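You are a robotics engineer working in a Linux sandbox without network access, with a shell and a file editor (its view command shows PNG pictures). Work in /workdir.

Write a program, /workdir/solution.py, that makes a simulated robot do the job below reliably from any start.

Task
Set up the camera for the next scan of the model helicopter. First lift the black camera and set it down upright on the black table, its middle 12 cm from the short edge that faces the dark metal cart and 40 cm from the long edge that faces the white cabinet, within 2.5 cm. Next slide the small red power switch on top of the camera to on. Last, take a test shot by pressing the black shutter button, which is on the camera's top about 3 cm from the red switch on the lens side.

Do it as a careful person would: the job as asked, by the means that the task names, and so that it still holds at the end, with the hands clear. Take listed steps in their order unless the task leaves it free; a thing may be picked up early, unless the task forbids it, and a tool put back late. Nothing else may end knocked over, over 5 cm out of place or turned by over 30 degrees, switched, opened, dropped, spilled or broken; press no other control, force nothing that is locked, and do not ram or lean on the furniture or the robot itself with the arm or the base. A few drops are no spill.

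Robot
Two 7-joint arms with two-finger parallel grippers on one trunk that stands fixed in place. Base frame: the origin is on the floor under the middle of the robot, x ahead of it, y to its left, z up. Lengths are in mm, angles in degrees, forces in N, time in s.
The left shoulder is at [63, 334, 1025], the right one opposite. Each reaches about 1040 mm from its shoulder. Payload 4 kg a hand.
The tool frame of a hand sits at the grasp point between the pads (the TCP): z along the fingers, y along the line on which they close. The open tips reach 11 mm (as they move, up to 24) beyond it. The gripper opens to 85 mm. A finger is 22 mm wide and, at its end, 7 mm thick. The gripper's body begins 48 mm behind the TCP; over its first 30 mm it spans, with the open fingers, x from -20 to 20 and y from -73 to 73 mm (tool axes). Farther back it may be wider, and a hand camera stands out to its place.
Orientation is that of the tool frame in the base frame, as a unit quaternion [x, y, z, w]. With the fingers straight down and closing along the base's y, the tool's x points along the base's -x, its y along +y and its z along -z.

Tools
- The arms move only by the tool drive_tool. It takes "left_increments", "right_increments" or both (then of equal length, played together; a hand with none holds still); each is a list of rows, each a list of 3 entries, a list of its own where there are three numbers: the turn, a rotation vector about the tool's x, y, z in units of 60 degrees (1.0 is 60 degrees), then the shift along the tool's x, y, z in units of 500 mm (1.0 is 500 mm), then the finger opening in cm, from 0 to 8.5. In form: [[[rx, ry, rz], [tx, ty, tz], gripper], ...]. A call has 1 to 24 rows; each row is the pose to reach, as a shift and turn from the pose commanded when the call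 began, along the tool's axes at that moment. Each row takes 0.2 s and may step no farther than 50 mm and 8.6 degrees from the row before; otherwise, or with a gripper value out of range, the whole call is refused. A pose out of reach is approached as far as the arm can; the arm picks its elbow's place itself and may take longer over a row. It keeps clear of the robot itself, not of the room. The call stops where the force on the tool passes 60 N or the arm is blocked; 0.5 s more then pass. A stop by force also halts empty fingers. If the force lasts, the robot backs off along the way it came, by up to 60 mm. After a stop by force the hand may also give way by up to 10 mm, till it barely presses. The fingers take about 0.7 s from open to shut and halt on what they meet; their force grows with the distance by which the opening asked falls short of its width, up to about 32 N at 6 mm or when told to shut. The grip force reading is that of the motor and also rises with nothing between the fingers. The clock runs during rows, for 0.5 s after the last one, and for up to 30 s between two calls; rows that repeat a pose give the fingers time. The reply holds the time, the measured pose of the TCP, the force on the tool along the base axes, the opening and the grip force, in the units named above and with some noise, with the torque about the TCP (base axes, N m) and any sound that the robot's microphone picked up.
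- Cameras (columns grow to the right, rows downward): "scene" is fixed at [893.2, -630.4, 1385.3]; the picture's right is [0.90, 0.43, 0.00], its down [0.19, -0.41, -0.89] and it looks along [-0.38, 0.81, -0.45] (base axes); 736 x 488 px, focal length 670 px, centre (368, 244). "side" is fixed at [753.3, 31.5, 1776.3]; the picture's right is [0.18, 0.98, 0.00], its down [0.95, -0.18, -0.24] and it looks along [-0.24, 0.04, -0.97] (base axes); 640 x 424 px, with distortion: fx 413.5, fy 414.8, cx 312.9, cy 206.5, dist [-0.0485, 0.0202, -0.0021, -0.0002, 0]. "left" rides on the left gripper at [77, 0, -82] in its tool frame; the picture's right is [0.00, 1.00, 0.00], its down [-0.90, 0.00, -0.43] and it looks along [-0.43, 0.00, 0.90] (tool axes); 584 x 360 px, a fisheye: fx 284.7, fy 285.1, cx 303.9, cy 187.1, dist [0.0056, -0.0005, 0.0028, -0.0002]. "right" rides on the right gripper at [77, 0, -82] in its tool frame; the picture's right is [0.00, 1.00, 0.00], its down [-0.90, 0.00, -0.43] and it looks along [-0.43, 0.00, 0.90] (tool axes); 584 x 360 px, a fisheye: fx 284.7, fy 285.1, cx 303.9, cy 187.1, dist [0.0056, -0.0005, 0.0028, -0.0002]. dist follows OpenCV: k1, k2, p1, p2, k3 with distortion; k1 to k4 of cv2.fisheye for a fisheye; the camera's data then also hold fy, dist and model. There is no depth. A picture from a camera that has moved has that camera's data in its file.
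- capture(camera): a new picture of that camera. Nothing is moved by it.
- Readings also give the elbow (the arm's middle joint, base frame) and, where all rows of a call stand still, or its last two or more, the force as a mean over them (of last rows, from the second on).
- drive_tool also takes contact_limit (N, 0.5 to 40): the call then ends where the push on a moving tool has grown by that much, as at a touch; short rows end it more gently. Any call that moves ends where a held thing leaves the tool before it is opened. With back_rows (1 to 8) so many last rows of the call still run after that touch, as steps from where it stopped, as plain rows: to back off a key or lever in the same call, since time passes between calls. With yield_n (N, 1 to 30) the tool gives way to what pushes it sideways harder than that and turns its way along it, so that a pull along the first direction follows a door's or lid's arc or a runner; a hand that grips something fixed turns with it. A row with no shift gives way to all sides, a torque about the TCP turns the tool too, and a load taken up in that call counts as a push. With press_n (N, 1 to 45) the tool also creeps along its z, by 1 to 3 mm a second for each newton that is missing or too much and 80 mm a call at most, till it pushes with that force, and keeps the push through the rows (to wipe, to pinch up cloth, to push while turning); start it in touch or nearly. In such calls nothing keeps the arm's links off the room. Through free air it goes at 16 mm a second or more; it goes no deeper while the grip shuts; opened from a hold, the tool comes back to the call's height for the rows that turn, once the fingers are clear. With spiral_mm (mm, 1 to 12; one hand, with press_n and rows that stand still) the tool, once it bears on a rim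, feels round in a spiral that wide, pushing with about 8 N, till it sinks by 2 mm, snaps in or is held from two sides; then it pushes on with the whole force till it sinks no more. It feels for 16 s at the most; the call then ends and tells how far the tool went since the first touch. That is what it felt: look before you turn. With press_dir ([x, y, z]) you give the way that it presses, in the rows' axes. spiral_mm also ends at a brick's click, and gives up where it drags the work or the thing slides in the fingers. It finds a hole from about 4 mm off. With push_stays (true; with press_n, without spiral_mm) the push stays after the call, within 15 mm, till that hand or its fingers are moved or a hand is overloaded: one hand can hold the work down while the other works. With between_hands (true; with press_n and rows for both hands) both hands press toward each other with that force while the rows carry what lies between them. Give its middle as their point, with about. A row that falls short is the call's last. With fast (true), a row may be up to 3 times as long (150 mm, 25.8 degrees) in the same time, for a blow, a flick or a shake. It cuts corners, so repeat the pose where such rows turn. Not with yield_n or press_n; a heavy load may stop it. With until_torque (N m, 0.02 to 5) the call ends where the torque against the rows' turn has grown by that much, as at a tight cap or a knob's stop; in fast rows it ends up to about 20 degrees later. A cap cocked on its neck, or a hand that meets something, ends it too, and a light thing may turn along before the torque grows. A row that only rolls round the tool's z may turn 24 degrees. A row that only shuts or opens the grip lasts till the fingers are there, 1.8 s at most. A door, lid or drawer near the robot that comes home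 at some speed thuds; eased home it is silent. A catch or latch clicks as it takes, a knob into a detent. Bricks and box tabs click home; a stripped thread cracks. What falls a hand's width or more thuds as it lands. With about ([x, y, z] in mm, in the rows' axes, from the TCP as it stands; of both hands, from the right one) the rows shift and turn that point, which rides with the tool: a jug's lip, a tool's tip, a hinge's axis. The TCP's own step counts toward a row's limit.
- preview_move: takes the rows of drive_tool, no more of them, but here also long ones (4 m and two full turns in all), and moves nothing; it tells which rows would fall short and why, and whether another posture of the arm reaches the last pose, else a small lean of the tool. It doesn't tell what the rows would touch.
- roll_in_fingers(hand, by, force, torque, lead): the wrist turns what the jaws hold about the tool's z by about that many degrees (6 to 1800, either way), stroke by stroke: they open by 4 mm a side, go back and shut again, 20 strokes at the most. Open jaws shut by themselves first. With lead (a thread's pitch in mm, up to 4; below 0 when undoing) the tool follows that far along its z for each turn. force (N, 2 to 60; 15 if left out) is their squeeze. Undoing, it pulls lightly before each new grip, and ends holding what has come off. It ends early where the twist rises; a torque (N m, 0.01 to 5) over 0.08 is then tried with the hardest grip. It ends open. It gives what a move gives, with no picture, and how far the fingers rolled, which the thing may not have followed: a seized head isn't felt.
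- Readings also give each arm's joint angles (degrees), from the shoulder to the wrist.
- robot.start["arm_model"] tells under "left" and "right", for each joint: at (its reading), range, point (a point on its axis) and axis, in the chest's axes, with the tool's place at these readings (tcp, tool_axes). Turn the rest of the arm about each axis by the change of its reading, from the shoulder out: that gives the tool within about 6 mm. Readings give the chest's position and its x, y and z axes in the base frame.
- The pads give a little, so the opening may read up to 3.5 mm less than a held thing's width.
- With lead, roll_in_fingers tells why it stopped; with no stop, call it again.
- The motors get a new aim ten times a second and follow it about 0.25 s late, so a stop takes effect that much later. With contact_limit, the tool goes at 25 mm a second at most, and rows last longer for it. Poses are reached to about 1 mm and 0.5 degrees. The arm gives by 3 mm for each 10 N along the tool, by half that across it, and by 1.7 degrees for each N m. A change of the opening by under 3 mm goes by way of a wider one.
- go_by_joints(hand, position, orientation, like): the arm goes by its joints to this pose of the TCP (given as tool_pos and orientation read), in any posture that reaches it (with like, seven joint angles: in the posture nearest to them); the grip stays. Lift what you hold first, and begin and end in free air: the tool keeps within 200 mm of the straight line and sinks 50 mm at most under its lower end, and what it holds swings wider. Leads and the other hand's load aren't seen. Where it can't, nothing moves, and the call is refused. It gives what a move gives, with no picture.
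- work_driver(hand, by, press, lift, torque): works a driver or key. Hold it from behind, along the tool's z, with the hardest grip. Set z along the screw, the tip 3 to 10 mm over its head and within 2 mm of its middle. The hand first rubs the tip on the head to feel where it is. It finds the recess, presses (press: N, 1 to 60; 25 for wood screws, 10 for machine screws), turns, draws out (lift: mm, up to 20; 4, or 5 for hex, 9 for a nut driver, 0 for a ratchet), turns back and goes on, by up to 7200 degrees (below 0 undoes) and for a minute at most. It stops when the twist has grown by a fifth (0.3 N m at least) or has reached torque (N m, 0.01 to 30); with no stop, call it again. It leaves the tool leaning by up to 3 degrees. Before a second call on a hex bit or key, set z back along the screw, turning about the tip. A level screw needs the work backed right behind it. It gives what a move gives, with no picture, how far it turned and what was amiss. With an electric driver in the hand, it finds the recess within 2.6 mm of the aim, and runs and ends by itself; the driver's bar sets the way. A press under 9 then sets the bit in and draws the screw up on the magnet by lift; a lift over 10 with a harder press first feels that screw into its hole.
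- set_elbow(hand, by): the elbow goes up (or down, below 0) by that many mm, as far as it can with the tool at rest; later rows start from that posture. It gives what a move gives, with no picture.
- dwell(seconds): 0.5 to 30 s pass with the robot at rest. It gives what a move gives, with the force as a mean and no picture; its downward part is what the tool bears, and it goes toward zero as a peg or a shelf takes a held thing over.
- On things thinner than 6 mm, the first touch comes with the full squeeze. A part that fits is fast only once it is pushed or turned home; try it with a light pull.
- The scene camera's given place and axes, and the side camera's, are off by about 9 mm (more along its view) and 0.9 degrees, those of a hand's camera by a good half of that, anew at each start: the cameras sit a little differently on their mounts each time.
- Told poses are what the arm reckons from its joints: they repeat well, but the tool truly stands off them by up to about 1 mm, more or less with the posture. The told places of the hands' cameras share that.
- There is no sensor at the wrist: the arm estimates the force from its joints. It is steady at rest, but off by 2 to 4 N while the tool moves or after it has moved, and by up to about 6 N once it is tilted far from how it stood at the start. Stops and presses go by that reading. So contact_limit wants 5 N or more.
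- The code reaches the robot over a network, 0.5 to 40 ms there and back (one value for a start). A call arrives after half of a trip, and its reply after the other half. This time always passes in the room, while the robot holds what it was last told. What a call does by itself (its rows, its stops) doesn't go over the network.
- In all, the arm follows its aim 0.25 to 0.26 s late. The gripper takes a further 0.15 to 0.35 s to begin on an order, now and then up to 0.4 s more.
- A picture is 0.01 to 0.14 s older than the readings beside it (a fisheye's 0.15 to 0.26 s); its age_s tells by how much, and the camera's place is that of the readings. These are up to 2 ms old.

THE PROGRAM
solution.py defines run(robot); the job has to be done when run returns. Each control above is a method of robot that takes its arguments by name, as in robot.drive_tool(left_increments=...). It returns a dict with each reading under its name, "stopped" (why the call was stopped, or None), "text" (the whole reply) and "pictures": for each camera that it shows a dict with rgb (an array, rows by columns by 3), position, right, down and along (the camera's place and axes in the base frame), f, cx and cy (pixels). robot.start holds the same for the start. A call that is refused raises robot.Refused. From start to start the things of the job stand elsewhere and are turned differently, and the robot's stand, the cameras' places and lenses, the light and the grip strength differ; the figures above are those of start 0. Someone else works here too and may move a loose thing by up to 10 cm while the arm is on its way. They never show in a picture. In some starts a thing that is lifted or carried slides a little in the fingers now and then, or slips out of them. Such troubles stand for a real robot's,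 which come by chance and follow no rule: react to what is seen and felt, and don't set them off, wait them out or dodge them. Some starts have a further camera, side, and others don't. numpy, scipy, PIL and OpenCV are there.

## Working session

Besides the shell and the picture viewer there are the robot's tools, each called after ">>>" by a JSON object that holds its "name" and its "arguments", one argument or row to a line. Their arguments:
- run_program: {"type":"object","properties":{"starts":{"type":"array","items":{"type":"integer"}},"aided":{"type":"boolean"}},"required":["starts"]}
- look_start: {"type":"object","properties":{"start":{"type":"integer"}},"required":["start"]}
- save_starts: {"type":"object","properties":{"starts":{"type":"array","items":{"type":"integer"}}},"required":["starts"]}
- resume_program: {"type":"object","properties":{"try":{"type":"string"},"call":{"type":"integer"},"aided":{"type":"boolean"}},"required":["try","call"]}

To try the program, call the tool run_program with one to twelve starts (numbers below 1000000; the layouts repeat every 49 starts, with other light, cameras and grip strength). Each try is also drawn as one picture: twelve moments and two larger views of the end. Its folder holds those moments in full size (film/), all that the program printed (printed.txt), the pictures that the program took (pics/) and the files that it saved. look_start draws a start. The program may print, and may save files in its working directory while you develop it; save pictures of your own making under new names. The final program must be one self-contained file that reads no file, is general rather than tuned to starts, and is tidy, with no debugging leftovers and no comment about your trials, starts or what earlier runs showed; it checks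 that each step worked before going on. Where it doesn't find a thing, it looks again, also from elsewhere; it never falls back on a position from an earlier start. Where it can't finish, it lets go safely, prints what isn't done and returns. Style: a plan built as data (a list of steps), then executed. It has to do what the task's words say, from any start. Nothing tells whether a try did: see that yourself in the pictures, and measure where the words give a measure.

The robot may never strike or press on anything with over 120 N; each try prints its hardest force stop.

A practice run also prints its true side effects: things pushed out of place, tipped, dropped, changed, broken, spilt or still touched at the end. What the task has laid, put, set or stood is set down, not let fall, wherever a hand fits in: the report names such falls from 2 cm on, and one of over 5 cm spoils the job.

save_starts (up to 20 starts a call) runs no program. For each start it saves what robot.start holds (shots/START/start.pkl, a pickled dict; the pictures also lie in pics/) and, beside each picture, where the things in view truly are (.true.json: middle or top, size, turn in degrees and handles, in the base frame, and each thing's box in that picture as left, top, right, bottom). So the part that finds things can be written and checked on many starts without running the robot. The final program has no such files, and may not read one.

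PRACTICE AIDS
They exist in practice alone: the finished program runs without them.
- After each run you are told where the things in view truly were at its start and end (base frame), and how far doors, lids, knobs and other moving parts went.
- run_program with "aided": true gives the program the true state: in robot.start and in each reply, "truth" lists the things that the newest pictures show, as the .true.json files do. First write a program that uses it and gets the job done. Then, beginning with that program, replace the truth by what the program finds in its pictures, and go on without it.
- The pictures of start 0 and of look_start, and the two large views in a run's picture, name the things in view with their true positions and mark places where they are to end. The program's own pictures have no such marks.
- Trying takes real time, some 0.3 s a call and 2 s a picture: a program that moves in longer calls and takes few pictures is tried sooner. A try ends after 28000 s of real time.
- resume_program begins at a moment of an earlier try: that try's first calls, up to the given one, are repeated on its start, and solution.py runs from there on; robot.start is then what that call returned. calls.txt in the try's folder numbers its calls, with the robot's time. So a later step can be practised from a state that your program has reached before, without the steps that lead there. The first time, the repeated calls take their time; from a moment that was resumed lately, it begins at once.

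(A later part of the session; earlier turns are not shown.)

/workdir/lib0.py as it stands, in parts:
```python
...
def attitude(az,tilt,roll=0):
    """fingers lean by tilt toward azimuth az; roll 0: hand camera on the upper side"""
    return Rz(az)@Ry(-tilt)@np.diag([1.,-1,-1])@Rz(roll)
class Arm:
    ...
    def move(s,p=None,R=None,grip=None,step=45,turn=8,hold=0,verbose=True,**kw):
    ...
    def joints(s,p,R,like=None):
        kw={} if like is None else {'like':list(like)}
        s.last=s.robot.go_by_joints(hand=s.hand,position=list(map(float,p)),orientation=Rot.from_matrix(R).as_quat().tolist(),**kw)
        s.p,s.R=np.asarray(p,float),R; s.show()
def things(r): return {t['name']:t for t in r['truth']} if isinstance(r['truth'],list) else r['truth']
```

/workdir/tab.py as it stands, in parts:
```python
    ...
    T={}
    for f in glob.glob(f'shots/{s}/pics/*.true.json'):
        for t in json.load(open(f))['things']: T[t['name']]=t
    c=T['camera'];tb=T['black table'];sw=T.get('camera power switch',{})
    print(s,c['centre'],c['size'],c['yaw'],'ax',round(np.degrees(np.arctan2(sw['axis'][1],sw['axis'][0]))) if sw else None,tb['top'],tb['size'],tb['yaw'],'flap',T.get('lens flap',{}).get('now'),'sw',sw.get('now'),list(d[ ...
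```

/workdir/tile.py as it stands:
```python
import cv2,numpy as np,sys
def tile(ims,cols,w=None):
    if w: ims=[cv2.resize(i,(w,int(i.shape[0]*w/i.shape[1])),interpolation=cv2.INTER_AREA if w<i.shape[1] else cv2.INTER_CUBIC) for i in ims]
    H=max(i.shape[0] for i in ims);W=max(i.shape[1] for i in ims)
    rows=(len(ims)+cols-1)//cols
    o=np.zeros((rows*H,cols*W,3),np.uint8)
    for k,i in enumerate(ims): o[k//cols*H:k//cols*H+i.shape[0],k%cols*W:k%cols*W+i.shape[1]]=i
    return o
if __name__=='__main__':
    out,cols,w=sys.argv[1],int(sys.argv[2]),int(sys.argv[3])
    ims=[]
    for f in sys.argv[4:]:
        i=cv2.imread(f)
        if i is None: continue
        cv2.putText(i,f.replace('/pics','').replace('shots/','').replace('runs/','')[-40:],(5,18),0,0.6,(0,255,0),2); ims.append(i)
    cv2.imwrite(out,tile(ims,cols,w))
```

View /workdir/v/a.png

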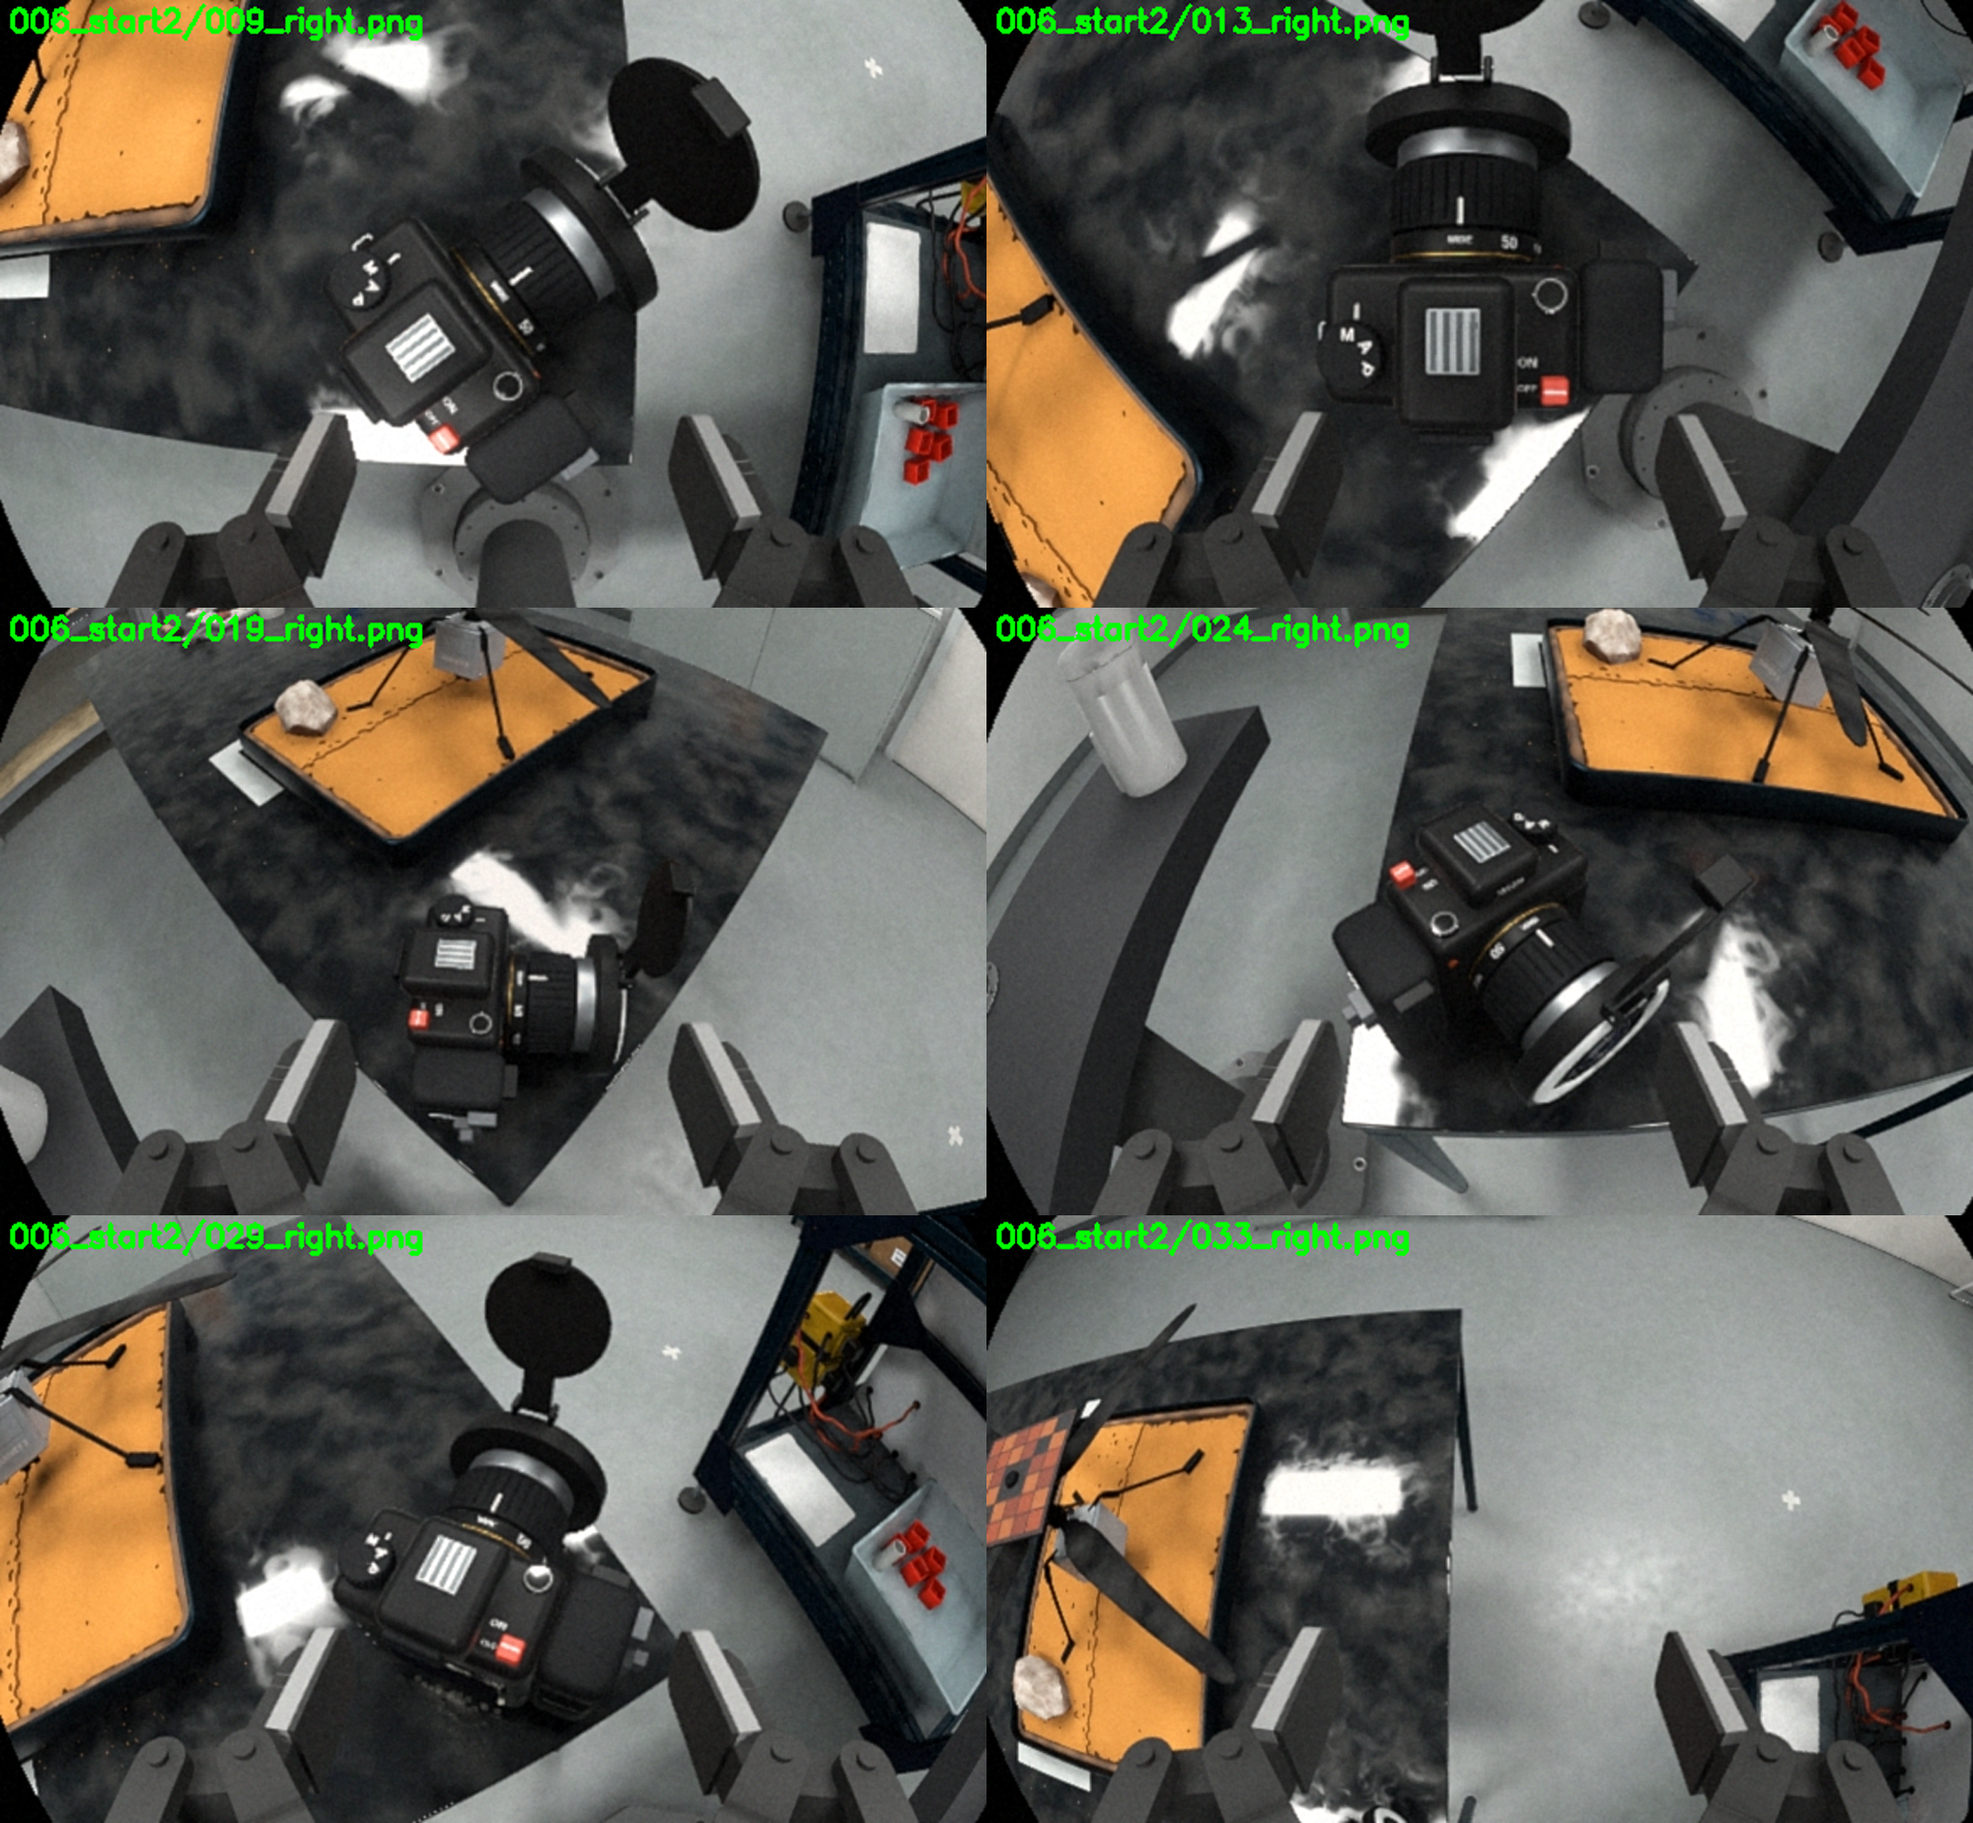

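View /workdir/v/b.png

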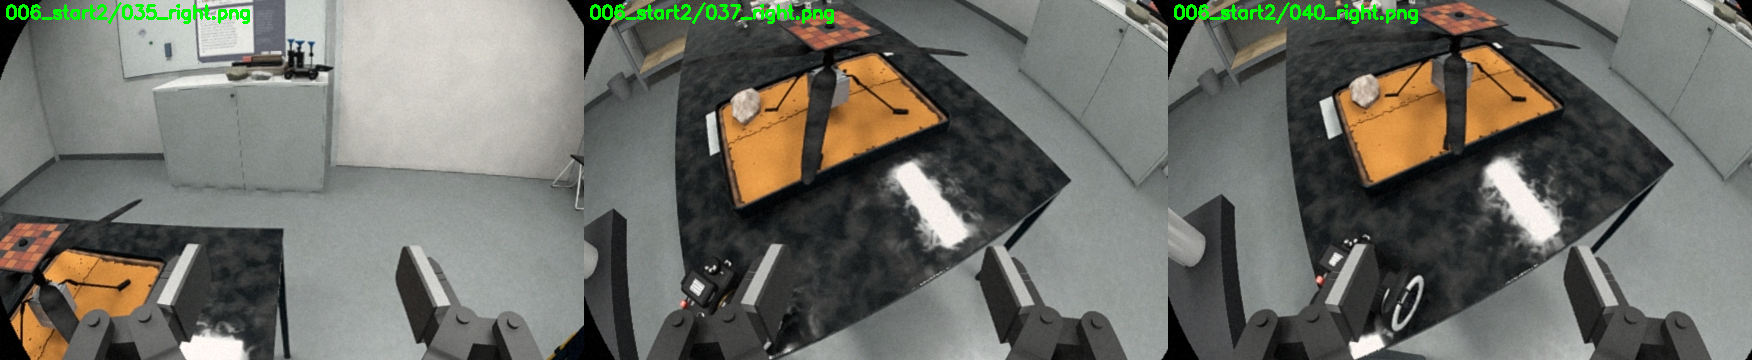

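```bash
cd /workdir; cat > vis.py <<'E'
import numpy as np, cv2, json
np.set_printoptions(precision=1, suppress=True, linewidth=200)
def load(f):
    d=json.load(open(f.replace('.png','.json'))); d={k:(np.array(v) if isinstance(v,list) else v) for k,v in d.items()}
    d['rgb']=cv2.imread(f)[:,:,::-1].copy(); return d
def axes(c): return np.array([c['right'],c['down'],c['along']],float)
def project(c,P):
    q=(np.asarray(P,float)-c['position'])@axes(c).T
    x,y,z=q[...,0],q[...,1],q[...,2]; k=c.get('dist'); m=c.get('model')
    if m=='fisheye':
        r=np.hypot(x,y)+1e-9; t=np.arctan2(r,z); t2=t*t
        s=t*(1+t2*(k[0]+t2*(k[1]+t2*(k[2]+t2*k[3]))))/r; x,y=x*s,y*s
    else:
        x,y=x/z,y/z
        if k is not None:
            r2=x*x+y*y; s=1+r2*(k[0]+r2*(k[1]+r2*k[4]))
            x,y=x*s+2*k[2]*x*y+k[3]*(r2+2*x*x),y*s+k[2]*(r2+2*y*y)+2*k[3]*x*y
    return np.stack([c['cx']+c['f']*x,c['cy']+c.get('fy',c['f'])*y],-1)
def ray(c,px):
    px=np.asarray(px,float); x=(px[...,0]-c['cx'])/c['f']; y=(px[...,1]-c['cy'])/c.get('fy',c['f']); k=c.get('dist'); m=c.get('model')
    if m=='fisheye':
        r=np.hypot(x,y)+1e-9; t=r.copy()
        for _ in range(6): t2=t*t; t=r/(1+t2*(k[0]+t2*(k[1]+t2*(k[2]+t2*k[3]))))
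        d=np.stack([x/r*np.sin(t),y/r*np.sin(t),np.cos(t)],-1)
    else:
        if k is not None:
            x0,y0=x,y
            for _ in range(8):
                r2=x*x+y*y; s=1+r2*(k[0]+r2*(k[1]+r2*k[4]))
                x,y=(x0-2*k[2]*x*y-k[3]*(r2+2*x*x))/s,(y0-k[2]*(r2+2*y*y)-2*k[3]*x*y)/s
        d=np.stack([x,y,np.ones_like(x)],-1); d/=np.linalg.norm(d,axis=-1,keepdims=True)
    return d@axes(c)
def onz(c,px,z):
    d=ray(c,px); return c['position']+d*((z-c['position'][2])/d[...,2])[...,None]
def tri(obs):
    A=np.zeros((3,3));b=np.zeros(3)
    for c,px in obs:
        d=ray(c,px); M=np.eye(3)-np.outer(d,d); A+=M; b+=M@c['position']
    P=np.linalg.solve(A,b); return P,[np.linalg.norm(project(c,P)-px).round(1) for c,px in obs]
def ortho(c,o,ex,ey,xr,yr,res):
    xs=np.arange(xr[0],xr[1],res); ys=np.arange(yr[0],yr[1],res)
    P=np.asarray(o,float)+xs[None,:,None]*np.asarray(ex,float)+ys[:,None,None]*np.asarray(ey,float)
    m=project(c,P).astype(np.float32)
    return cv2.remap(c['rgb'],m[...,0],m[...,1],cv2.INTER_CUBIC)
def grid(im,xr,yr,res,step,lab=2):
    im=np.ascontiguousarray(im); o=im.copy()
    for x in range(int(np.ceil(xr[0]/step))*step,int(xr[1]),step):
        X=int(round((x-xr[0])/res)); cv2.line(o,(X,0),(X,im.shape[0]),(0,255,255),1)
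    for y in range(int(np.ceil(yr[0]/step))*step,int(yr[1]),step):
        Y=int(round((y-yr[0])/res)); cv2.line(o,(0,Y),(im.shape[1],Y),(0,255,255),1)
    o=cv2.addWeighted(o,0.25,im,0.75,0)
    for x in range(int(np.ceil(xr[0]/step/lab))*step*lab,int(xr[1]),step*lab): cv2.putText(o,str(x),(int((x-xr[0])/res)-10,12),0,0.4,(255,255,0),1)
    for y in range(int(np.ceil(yr[0]/step/lab))*step*lab,int(yr[1]),step*lab): cv2.putText(o,str(y),(0,int((y-yr[0])/res)+4),0,0.4,(255,255,0),1)
    return o
def gam(im,g=0.55): return (255*(im/255.)**g).astype(np.uint8)
def save(f,im): cv2.imwrite(f,np.ascontiguousarray(im[:,:,::-1]))
E
cat > m1.py <<'E'
from vis import *
from tile import tile
D='runs/006_start2/pics/'
C={k:load(D+f'{k:03d}_right.png') for k in (9,13,19,24,29,33,35,37,40)}
s=584/1000
print('corner far',onz(C[33],np.array([481,1327-1232])*s,750),onz(C[37],[1070-584,180],750),onz(C[40],[1672-1168,164],750),onz(C[19],np.array([838,742-616])*s,750))
print('corner near',onz(C[9],np.array([640,469])*s,750),onz(C[19],np.array([516,1221-616])*s,750))
print('blade',tri([(C[33],np.array([248,1703-1232])*s),(C[37],[808-584,184]),(C[40],[1455-1168,156]),(C[24],np.array([886,757-616])*s),(C[19],np.array([618,718-616])*s)]))
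print('blade2',tri([(C[33],np.array([212,1323-1232])*s),(C[37],[968-584,54]),(C[40],[1580-1168,47]),(C[35],[141,200])]))
print('hub',tri([(C[33],np.array([26,1500-1232])*s),(C[37],[826-584,26]),(C[40],[1459-1168,15]),(C[35],[23,241])]))
print('tray',tri([(C[9],np.array([210,225])*s),(C[19],np.array([398,858-616])*s),(C[37],[738-584,210]),(C[40],[1366-1168,188])]))
yaw=np.radians(-52.6); u=np.array([np.cos(yaw),np.sin(yaw),0]); v=np.array([-u[1],u[0],0]); o=np.array([494,30,750.]); z=np.array([0,0,1.])
ims=[]
for k,h in ((13,90),(13,108),(9,90),(29,90)):
    im=grid(gam(ortho(C[k],o+h*z,u,-v,(-90,110),(-90,90),0.25)),(-90,110),(-90,90),0.25,10); ims.append(im)
save('v/a.png',tile(ims,2))
E
python3 m1.py
```

```text
corner far [1227.4  -47.4  750. ] [1216.6  -50.4  750. ] [1212.7  -46.4  750. ] [1207.3  -47.3  750. ]
corner near [399.4 -45.5 750. ] [398.8 -46.5 750. ]
blade (array([697.9, 107.4, 908.2]), [np.float64(4.3), np.float64(1.1), np.float64(3.3), np.float64(5.0), np.float64(1.5)])
blade2 (array([1149.4,  298.2,  889.2]), [np.float64(0.1), np.float64(1.1), np.float64(0.2), np.float64(0.9)])
hub (array([846.5, 374.6, 994.6]), [np.float64(1.5), np.float64(2.5), np.float64(1.4), np.float64(2.7)])
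tray (array([556.4, 231.5, 774. ]), [np.float64(1.6), np.float64(1.4), np.float64(1.7), np.float64(0.5)])
```

View /workdir/v/a.png

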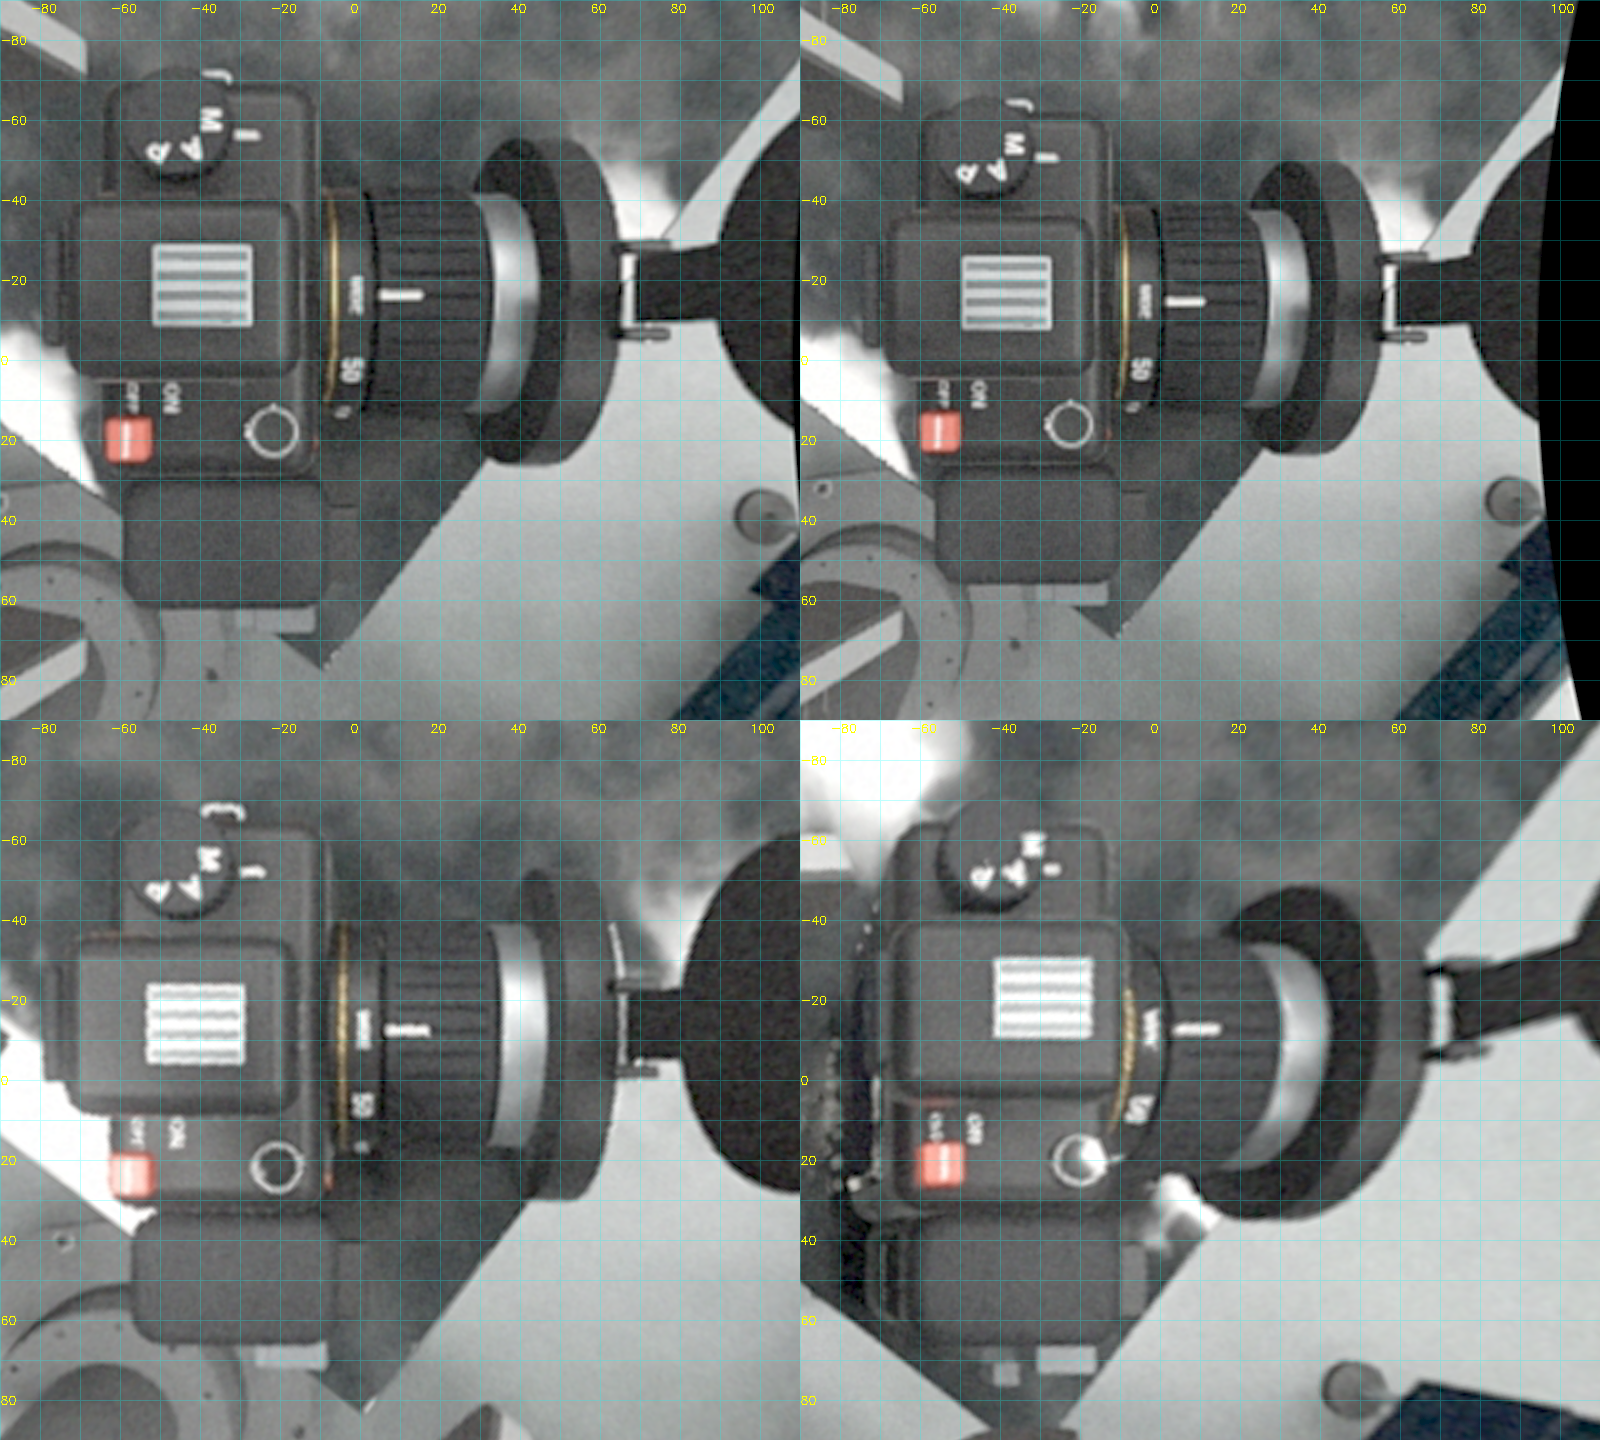

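```bash
cd /workdir; python3 - <<'E'
import json,glob,numpy as np
seen=set()
for s in range(30):
    T={}
    for f in glob.glob(f'shots/{s}/pics/*.true.json'):
        for t in json.load(open(f))['things']: T[t['name']]=t
    o=np.array(T['black table']['top'])-[417.5,985,0]
    for n in T:
        if n in('upper rotor','lower rotor','tape strip','large rock') or (n=='zoom ring' and s==2): print(s,o,T[n])
E
cat > m2.py <<'E'
from vis import *
from tile import tile
import glob
ims=[]
for s in range(30):
    T={}
    for f in glob.glob(f'shots/{s}/pics/*.true.json'):
        for t in json.load(open(f))['things']: T[t['name']]=t
    o=np.array(T['black table']['top'])-[417.5,985,0]
    c=load(f'shots/{s}/pics/000_side.png')
    im=grid(gam(ortho(c,o+[0,0,160],[1,0,0],[0,1,0],(0,800),(0,700),2.2),0.7),(0,800),(0,700),2.2,100,1)
    cv2.putText(im,str(s),(30,40),0,0.8,(255,0,0),2)
    ims.append(im)
save('v/a.png',tile(ims[:20],5))
E
python3 m2.py
```

```text
2 [400.5 -50.  750. ] {'name': 'zoom ring', 'centre': [521.0, 19.0, 800.0], 'handles': [[521.0, 19.0, 800.0]], 'moves': 'turns', 'axis': [0.61, -0.79, 0.0], 'pivot': [503.0, 43.0, 800.0], 'now': 0.0, 'shut_open': [0.0, 70.0], 'box': [156, 181, 195, 221]}
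6 [ 400.5 -150.   750. ] {'name': 'tape strip', 'centre': [530.0, 424.0, 750.0], 'size': [152.0, 38.0, 1.0], 'yaw': -90.0, 'tilt': 0, 'foot_top_z': [750.0, 751.0], 'box': [367, 174, 448, 195]}
6 [ 400.5 -150.   750. ] {'name': 'large rock', 'centre': [637.0, 408.0, 800.0], 'size': [112.0, 79.0, 66.0], 'yaw': -110.0, 'tilt': 0, 'foot_top_z': [767.0, 833.0], 'box': [369, 227, 419, 266]}
7 [ 350.5 -100.   750. ] {'name': 'upper rotor', 'centre': [795.0, 335.0, 944.0], 'moves': 'turns', 'axis': [-0.12, 0.06, -0.99], 'pivot': [795.0, 335.0, 944.0], 'now': 0.0, 'shut_open': [0.0, 360.0], 'box': [361, 222, 517, 364]}
9 [ 349.5 -100.   750. ] {'name': 'upper rotor', 'centre': [795.0, 335.0, 944.0], 'moves': 'turns', 'axis': [-0.12, 0.06, -0.99], 'pivot': [795.0, 335.0, 944.0], 'now': 0.0, 'shut_open': [0.0, 360.0], 'box': [353, 215, 531, 374]}
12 [ 400.5 -150.   750. ] {'name': 'tape strip', 'centre': [530.0, 424.0, 750.0], 'size': [152.0, 38.0, 1.0], 'yaw': -90.0, 'tilt': 0, 'foot_top_z': [750.0, 751.0], 'box': [390, 168, 467, 188]}
12 [ 400.5 -150.   750. ] {'name': 'large rock', 'centre': [637.0, 408.0, 800.0], 'size': [112.0, 79.0, 66.0], 'yaw': -110.0, 'tilt': 0, 'foot_top_z': [767.0, 833.0], 'box': [392, 221, 449, 266]}
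14 [ 350.5 -100.   750. ] {'name': 'upper rotor', 'centre': [795.0, 335.0, 944.0], 'moves': 'turns', 'axis': [-0.12, 0.06, -0.99], 'pivot': [795.0, 335.0, 944.0], 'now': 0.0, 'shut_open': [0.0, 360.0], 'box': [337, 229, 516, 387]}
```

View /workdir/v/a.png

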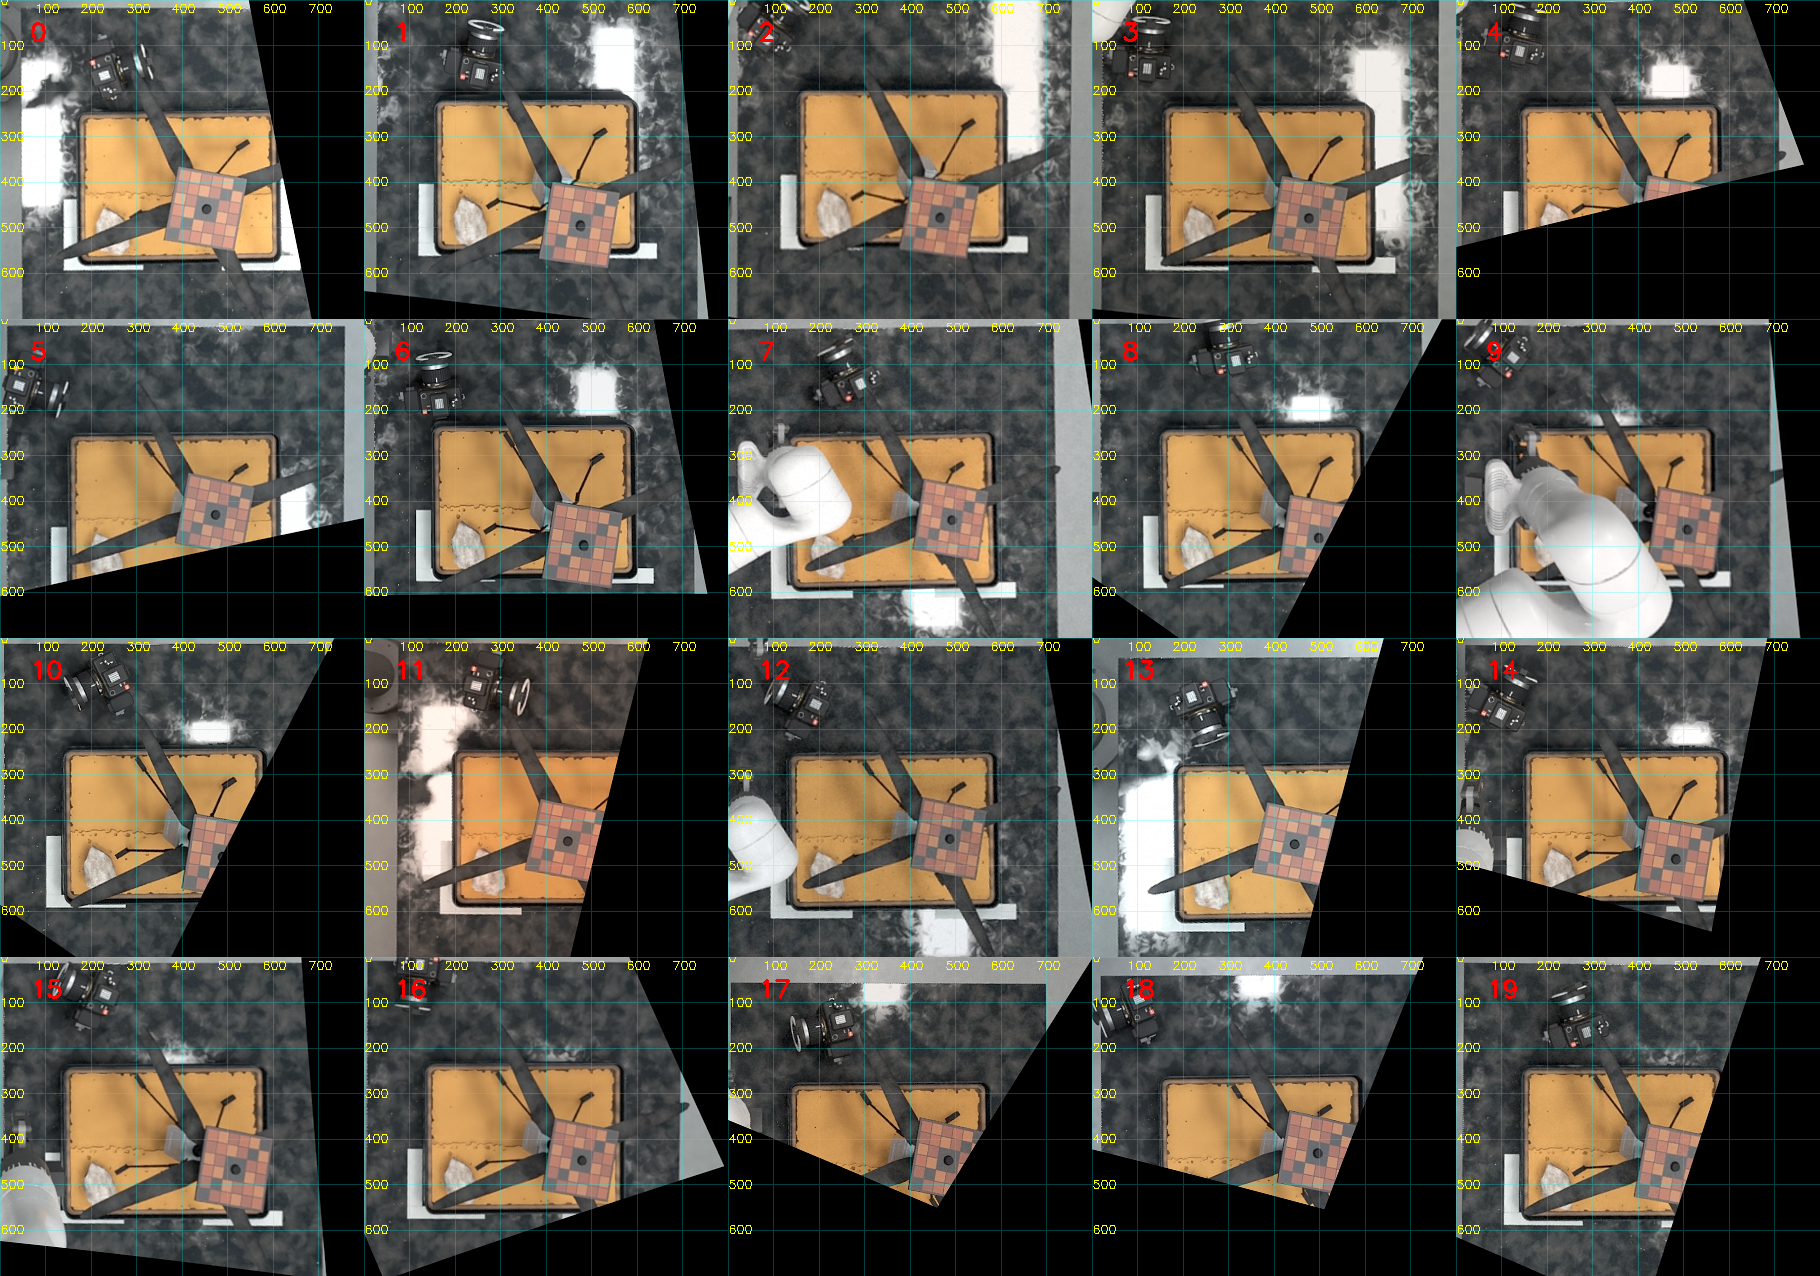

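```bash
cd /workdir; cat > e2.py <<'E'
def run(robot):
    T=things(robot.start); c=np.array(T['camera']['centre']); ax=T['camera power switch']['axis']; yaw=np.degrees(np.arctan2(ax[1],ax[0]))
    l=Arm(robot,'left'); l.move([300,480,1200],verbose=False); a=Arm(robot,'right')
    def view(az,tilt,dist,target):
        R=attitude(az,tilt,180)
        look=R@np.array([-0.43,0,0.9]); campos=target-look*dist
        p=campos-R@np.array([77,0,-82.])
        try:
            a.move([*a.p[:2],max(a.p[2],980)],verbose=False); a.move([*p[:2],max(p[2],980)],R,verbose=False); a.move(p,R,verbose=False)
        except RuntimeError: pass
        r=robot.capture(camera='right')
    az=(yaw-20+45)%90-45+20
    view(az,45,240,c+[0,0,25])
    view(az+25,40,240,c+[0,0,25])
E
cat lib0.py e2.py > solution.py
```

```text
(no output)
```

>>> {"name": "run_program", "arguments": {
  "starts": [28,8,23],
  "aided": true
}}

```text
start 28: the program ran to its end; ended at 11 s after 9 calls; force stops 0; side effects: none; picture: runs/007_start28/film.png
truly, at the start (base frame, mm): camera middle [680.0, -36.0, 804.0], turned 95.0 degrees; black table top [818.0, 835.0, 750.0], turned -90.0 degrees; camera power switch middle [629.0, -63.0, 843.0], slid to 0.0 (shut 0.0, open 10.0); shutter button middle [665.0, -59.0, 839.0], slid to -0.0 (shut 0.0, open 2.0); battery lid middle [657.0, -91.0, 827.0], turned to -0.0 degrees (shut 0.0, open 110.0); mode dial middle [635.0, 14.0, 844.0], turned to 0.0 degrees (shut 0.0, open 120.0); battery lid latch middle [666.0, -113.0, 806.0], slid to 0.0 (shut 0.0, open 14.0); lens flap middle [754.0, -16.0, 900.0], turned to 170.0 degrees (shut 0.0, open 170.0)
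truly, at the end (base frame, mm): camera middle [680.0, -36.0, 804.0], turned 95.0 degrees; black table top [818.0, 835.0, 750.0], turned -90.0 degrees; camera power switch middle [629.0, -63.0, 843.0], slid to 0.0 (shut 0.0, open 10.0); shutter button middle [665.0, -59.0, 839.0], slid to -0.0 (shut 0.0, open 2.0); battery lid middle [657.0, -91.0, 827.0], turned to -0.0 degrees (shut 0.0, open 110.0); mode dial middle [635.0, 14.0, 844.0], turned to 0.0 degrees (shut 0.0, open 120.0); battery lid latch middle [666.0, -113.0, 806.0], slid to 0.0 (shut 0.0, open 14.0); zoom ring middle [704.0, -20.0, 800.0], turned to 0.0 degrees (shut 0.0, open 70.0); lens flap middle [754.0, -16.0, 900.0], turned to 170.0 degrees (shut 0.0, open 170.0)
truly, parts that move: camera power switch slides from 0 (shut) to 10 (open) mm: 0 at the start, 0 to 0 on the way, 0 at the end; shutter button slides from 0 (shut) to 2 (open) mm: -0 at the start, -0 to -0 on the way, -0 at the end; battery lid turns from 0 (shut) to 110 (open) degrees: -0 at the start, -0 to -0 on the way, -0 at the end; mode dial turns from 0 (shut) to 120 (open) degrees: 0 at the start, 0 to 0 on the way, 0 at the end; battery lid latch slides from 0 (shut) to 14 (open) mm: 0 at the start, 0 to 0 on the way, 0 at the end; lens flap turns from 0 (shut) to 170 (open) degrees: 170 at the start, 170 to 170 on the way, 170 at the end; zoom ring turns from 0 (shut) to 70 (open) degrees: 0 at the start, 0 to 0 on the way, 0 at the end; upper rotor turns from 0 (shut) to 360 (open) degrees: 0 at the start, 0 to 0 on the way, 0 at the end

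start 8: the program ran to its end; ended at 13 s after 9 calls; force stops 0; side effects: none; picture: runs/007_start8/film.png
truly, at the start (base frame, mm): camera middle [753.0, -41.0, 804.0], turned -11.0 degrees; black table top [867.0, 885.0, 750.0], turned -90.0 degrees; camera power switch middle [742.0, 15.0, 843.0], slid to 0.0 (shut 0.0, open 10.0); shutter button middle [736.0, -20.0, 839.0], slid to -0.0 (shut 0.0, open 2.0); battery lid middle [708.0, -4.0, 827.0], turned to -0.0 degrees (shut 0.0, open 110.0); battery lid latch middle [684.0, -6.0, 806.0], slid to 0.0 (shut 0.0, open 14.0)
truly, at the end (base frame, mm): camera middle [753.0, -41.0, 804.0], turned -11.0 degrees; black table top [867.0, 885.0, 750.0], turned -90.0 degrees; camera power switch middle [742.0, 15.0, 843.0], slid to 0.0 (shut 0.0, open 10.0); shutter button middle [736.0, -20.0, 839.0], slid to -0.0 (shut 0.0, open 2.0); lens flap middle [752.0, -117.0, 900.0], turned to 170.0 degrees (shut 0.0, open 170.0); battery lid middle [708.0, -4.0, 827.0], turned to -0.0 degrees (shut 0.0, open 110.0); battery lid latch middle [684.0, -6.0, 806.0], slid to 0.0 (shut 0.0, open 14.0); zoom ring middle [762.0, -68.0, 800.0], turned to 0.0 degrees (shut 0.0, open 70.0); mode dial middle [815.0, -12.0, 844.0], turned to 0.0 degrees (shut 0.0, open 120.0)
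truly, parts that move: camera power switch slides from 0 (shut) to 10 (open) mm: 0 at the start, 0 to 0 on the way, 0 at the end; shutter button slides from 0 (shut) to 2 (open) mm: -0 at the start, -0 to -0 on the way, -0 at the end; battery lid turns from 0 (shut) to 110 (open) degrees: -0 at the start, -0 to -0 on the way, -0 at the end; battery lid latch slides from 0 (shut) to 14 (open) mm: 0 at the start, 0 to 0 on the way, 0 at the end; lens flap turns from 0 (shut) to 170 (open) degrees: 170 at the start, 170 to 170 on the way, 170 at the end; mode dial turns from 0 (shut) to 120 (open) degrees: 0 at the start, 0 to 0 on the way, 0 at the end; zoom ring turns from 0 (shut) to 70 (open) degrees: 0 at the start, 0 to 0 on the way, 0 at the end; upper rotor turns from 0 (shut) to 360 (open) degrees: 0 at the start, 0 to 0 on the way, 0 at the end

start 23: the program ran to its end; ended at 11 s after 9 calls; force stops 0; side effects: none; picture: runs/007_start23/film.png
truly, at the start (base frame, mm): camera middle [708.0, -24.0, 804.0], turned -156.0 degrees; black table top [867.0, 885.0, 750.0], turned -90.0 degrees; camera power switch middle [751.0, -63.0, 843.0], slid to 0.0 (shut 0.0, open 10.0); shutter button middle [734.0, -31.0, 839.0], slid to -0.0 (shut 0.0, open 2.0); lens flap middle [664.0, 39.0, 900.0], turned to 170.0 degrees (shut 0.0, open 170.0)
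truly, at the end (base frame, mm): camera middle [708.0, -24.0, 804.0], turned -156.0 degrees; black table top [867.0, 885.0, 750.0], turned -90.0 degrees; camera power switch middle [751.0, -63.0, 843.0], slid to 0.0 (shut 0.0, open 10.0); shutter button middle [734.0, -31.0, 839.0], slid to -0.0 (shut 0.0, open 2.0); mode dial middle [676.0, -84.0, 844.0], turned to 0.0 degrees (shut 0.0, open 120.0); lens flap middle [664.0, 39.0, 900.0], turned to 170.0 degrees (shut 0.0, open 170.0); zoom ring middle [685.0, -7.0, 800.0], turned to 0.0 degrees (shut 0.0, open 70.0); battery lid middle [767.0, -27.0, 827.0], turned to -0.0 degrees (shut 0.0, open 110.0); battery lid latch middle [785.0, -12.0, 806.0], slid to 0.0 (shut 0.0, open 14.0)
truly, parts that move: camera power switch slides from 0 (shut) to 10 (open) mm: 0 at the start, 0 to 0 on the way, 0 at the end; shutter button slides from 0 (shut) to 2 (open) mm: -0 at the start, -0 to -0 on the way, -0 at the end; lens flap turns from 0 (shut) to 170 (open) degrees: 170 at the start, 170 to 170 on the way, 170 at the end; mode dial turns from 0 (shut) to 120 (open) degrees: 0 at the start, 0 to 0 on the way, 0 at the end; zoom ring turns from 0 (shut) to 70 (open) degrees: 0 at the start, 0 to 0 on the way, 0 at the end; battery lid turns from 0 (shut) to 110 (open) degrees: -0 at the start, -0 to -0 on the way, -0 at the end; battery lid latch slides from 0 (shut) to 14 (open) mm: 0 at the start, 0 to 0 on the way, 0 at the end
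```

```bash
cd /workdir; cat > m3.py <<'E'
from vis import *
from tile import tile
import glob
ims=[]
z=np.array([0,0,1.])
for s,o,yaw,face in ((28,(680,-36),5.0,'back'),(8,(753,-41),-101.5,'right'),(23,(708,-24),114,'left')):
    fs=sorted(glob.glob(f'runs/007_start{s}/pics/*right.png'))[1:]
    y=np.radians(yaw); u=np.array([np.cos(y),np.sin(y),0]); v=np.array([-u[1],u[0],0]); o=np.array([*o,750.])
    for f in fs:
        c=load(f)
        if face=='back': im=ortho(c,o-61*u,-v,-z,(-90,100),(-130,10),0.25)
        if face=='right': im=ortho(c,o-(20 if f==fs[0] else 5)*v,u,-z,(-90,100),(-130,10),0.25)
        if face=='left': im=ortho(c,o+(35 if f==fs[0] else 54)*v,-u,-z,(-90,100),(-130,10),0.25)
        ims.append(grid(gam(im),(-90,100),(-130,10),0.25,10))
save('v/a.png',tile(ims,2))
E
python3 m3.py
```

```text
(no output)
```

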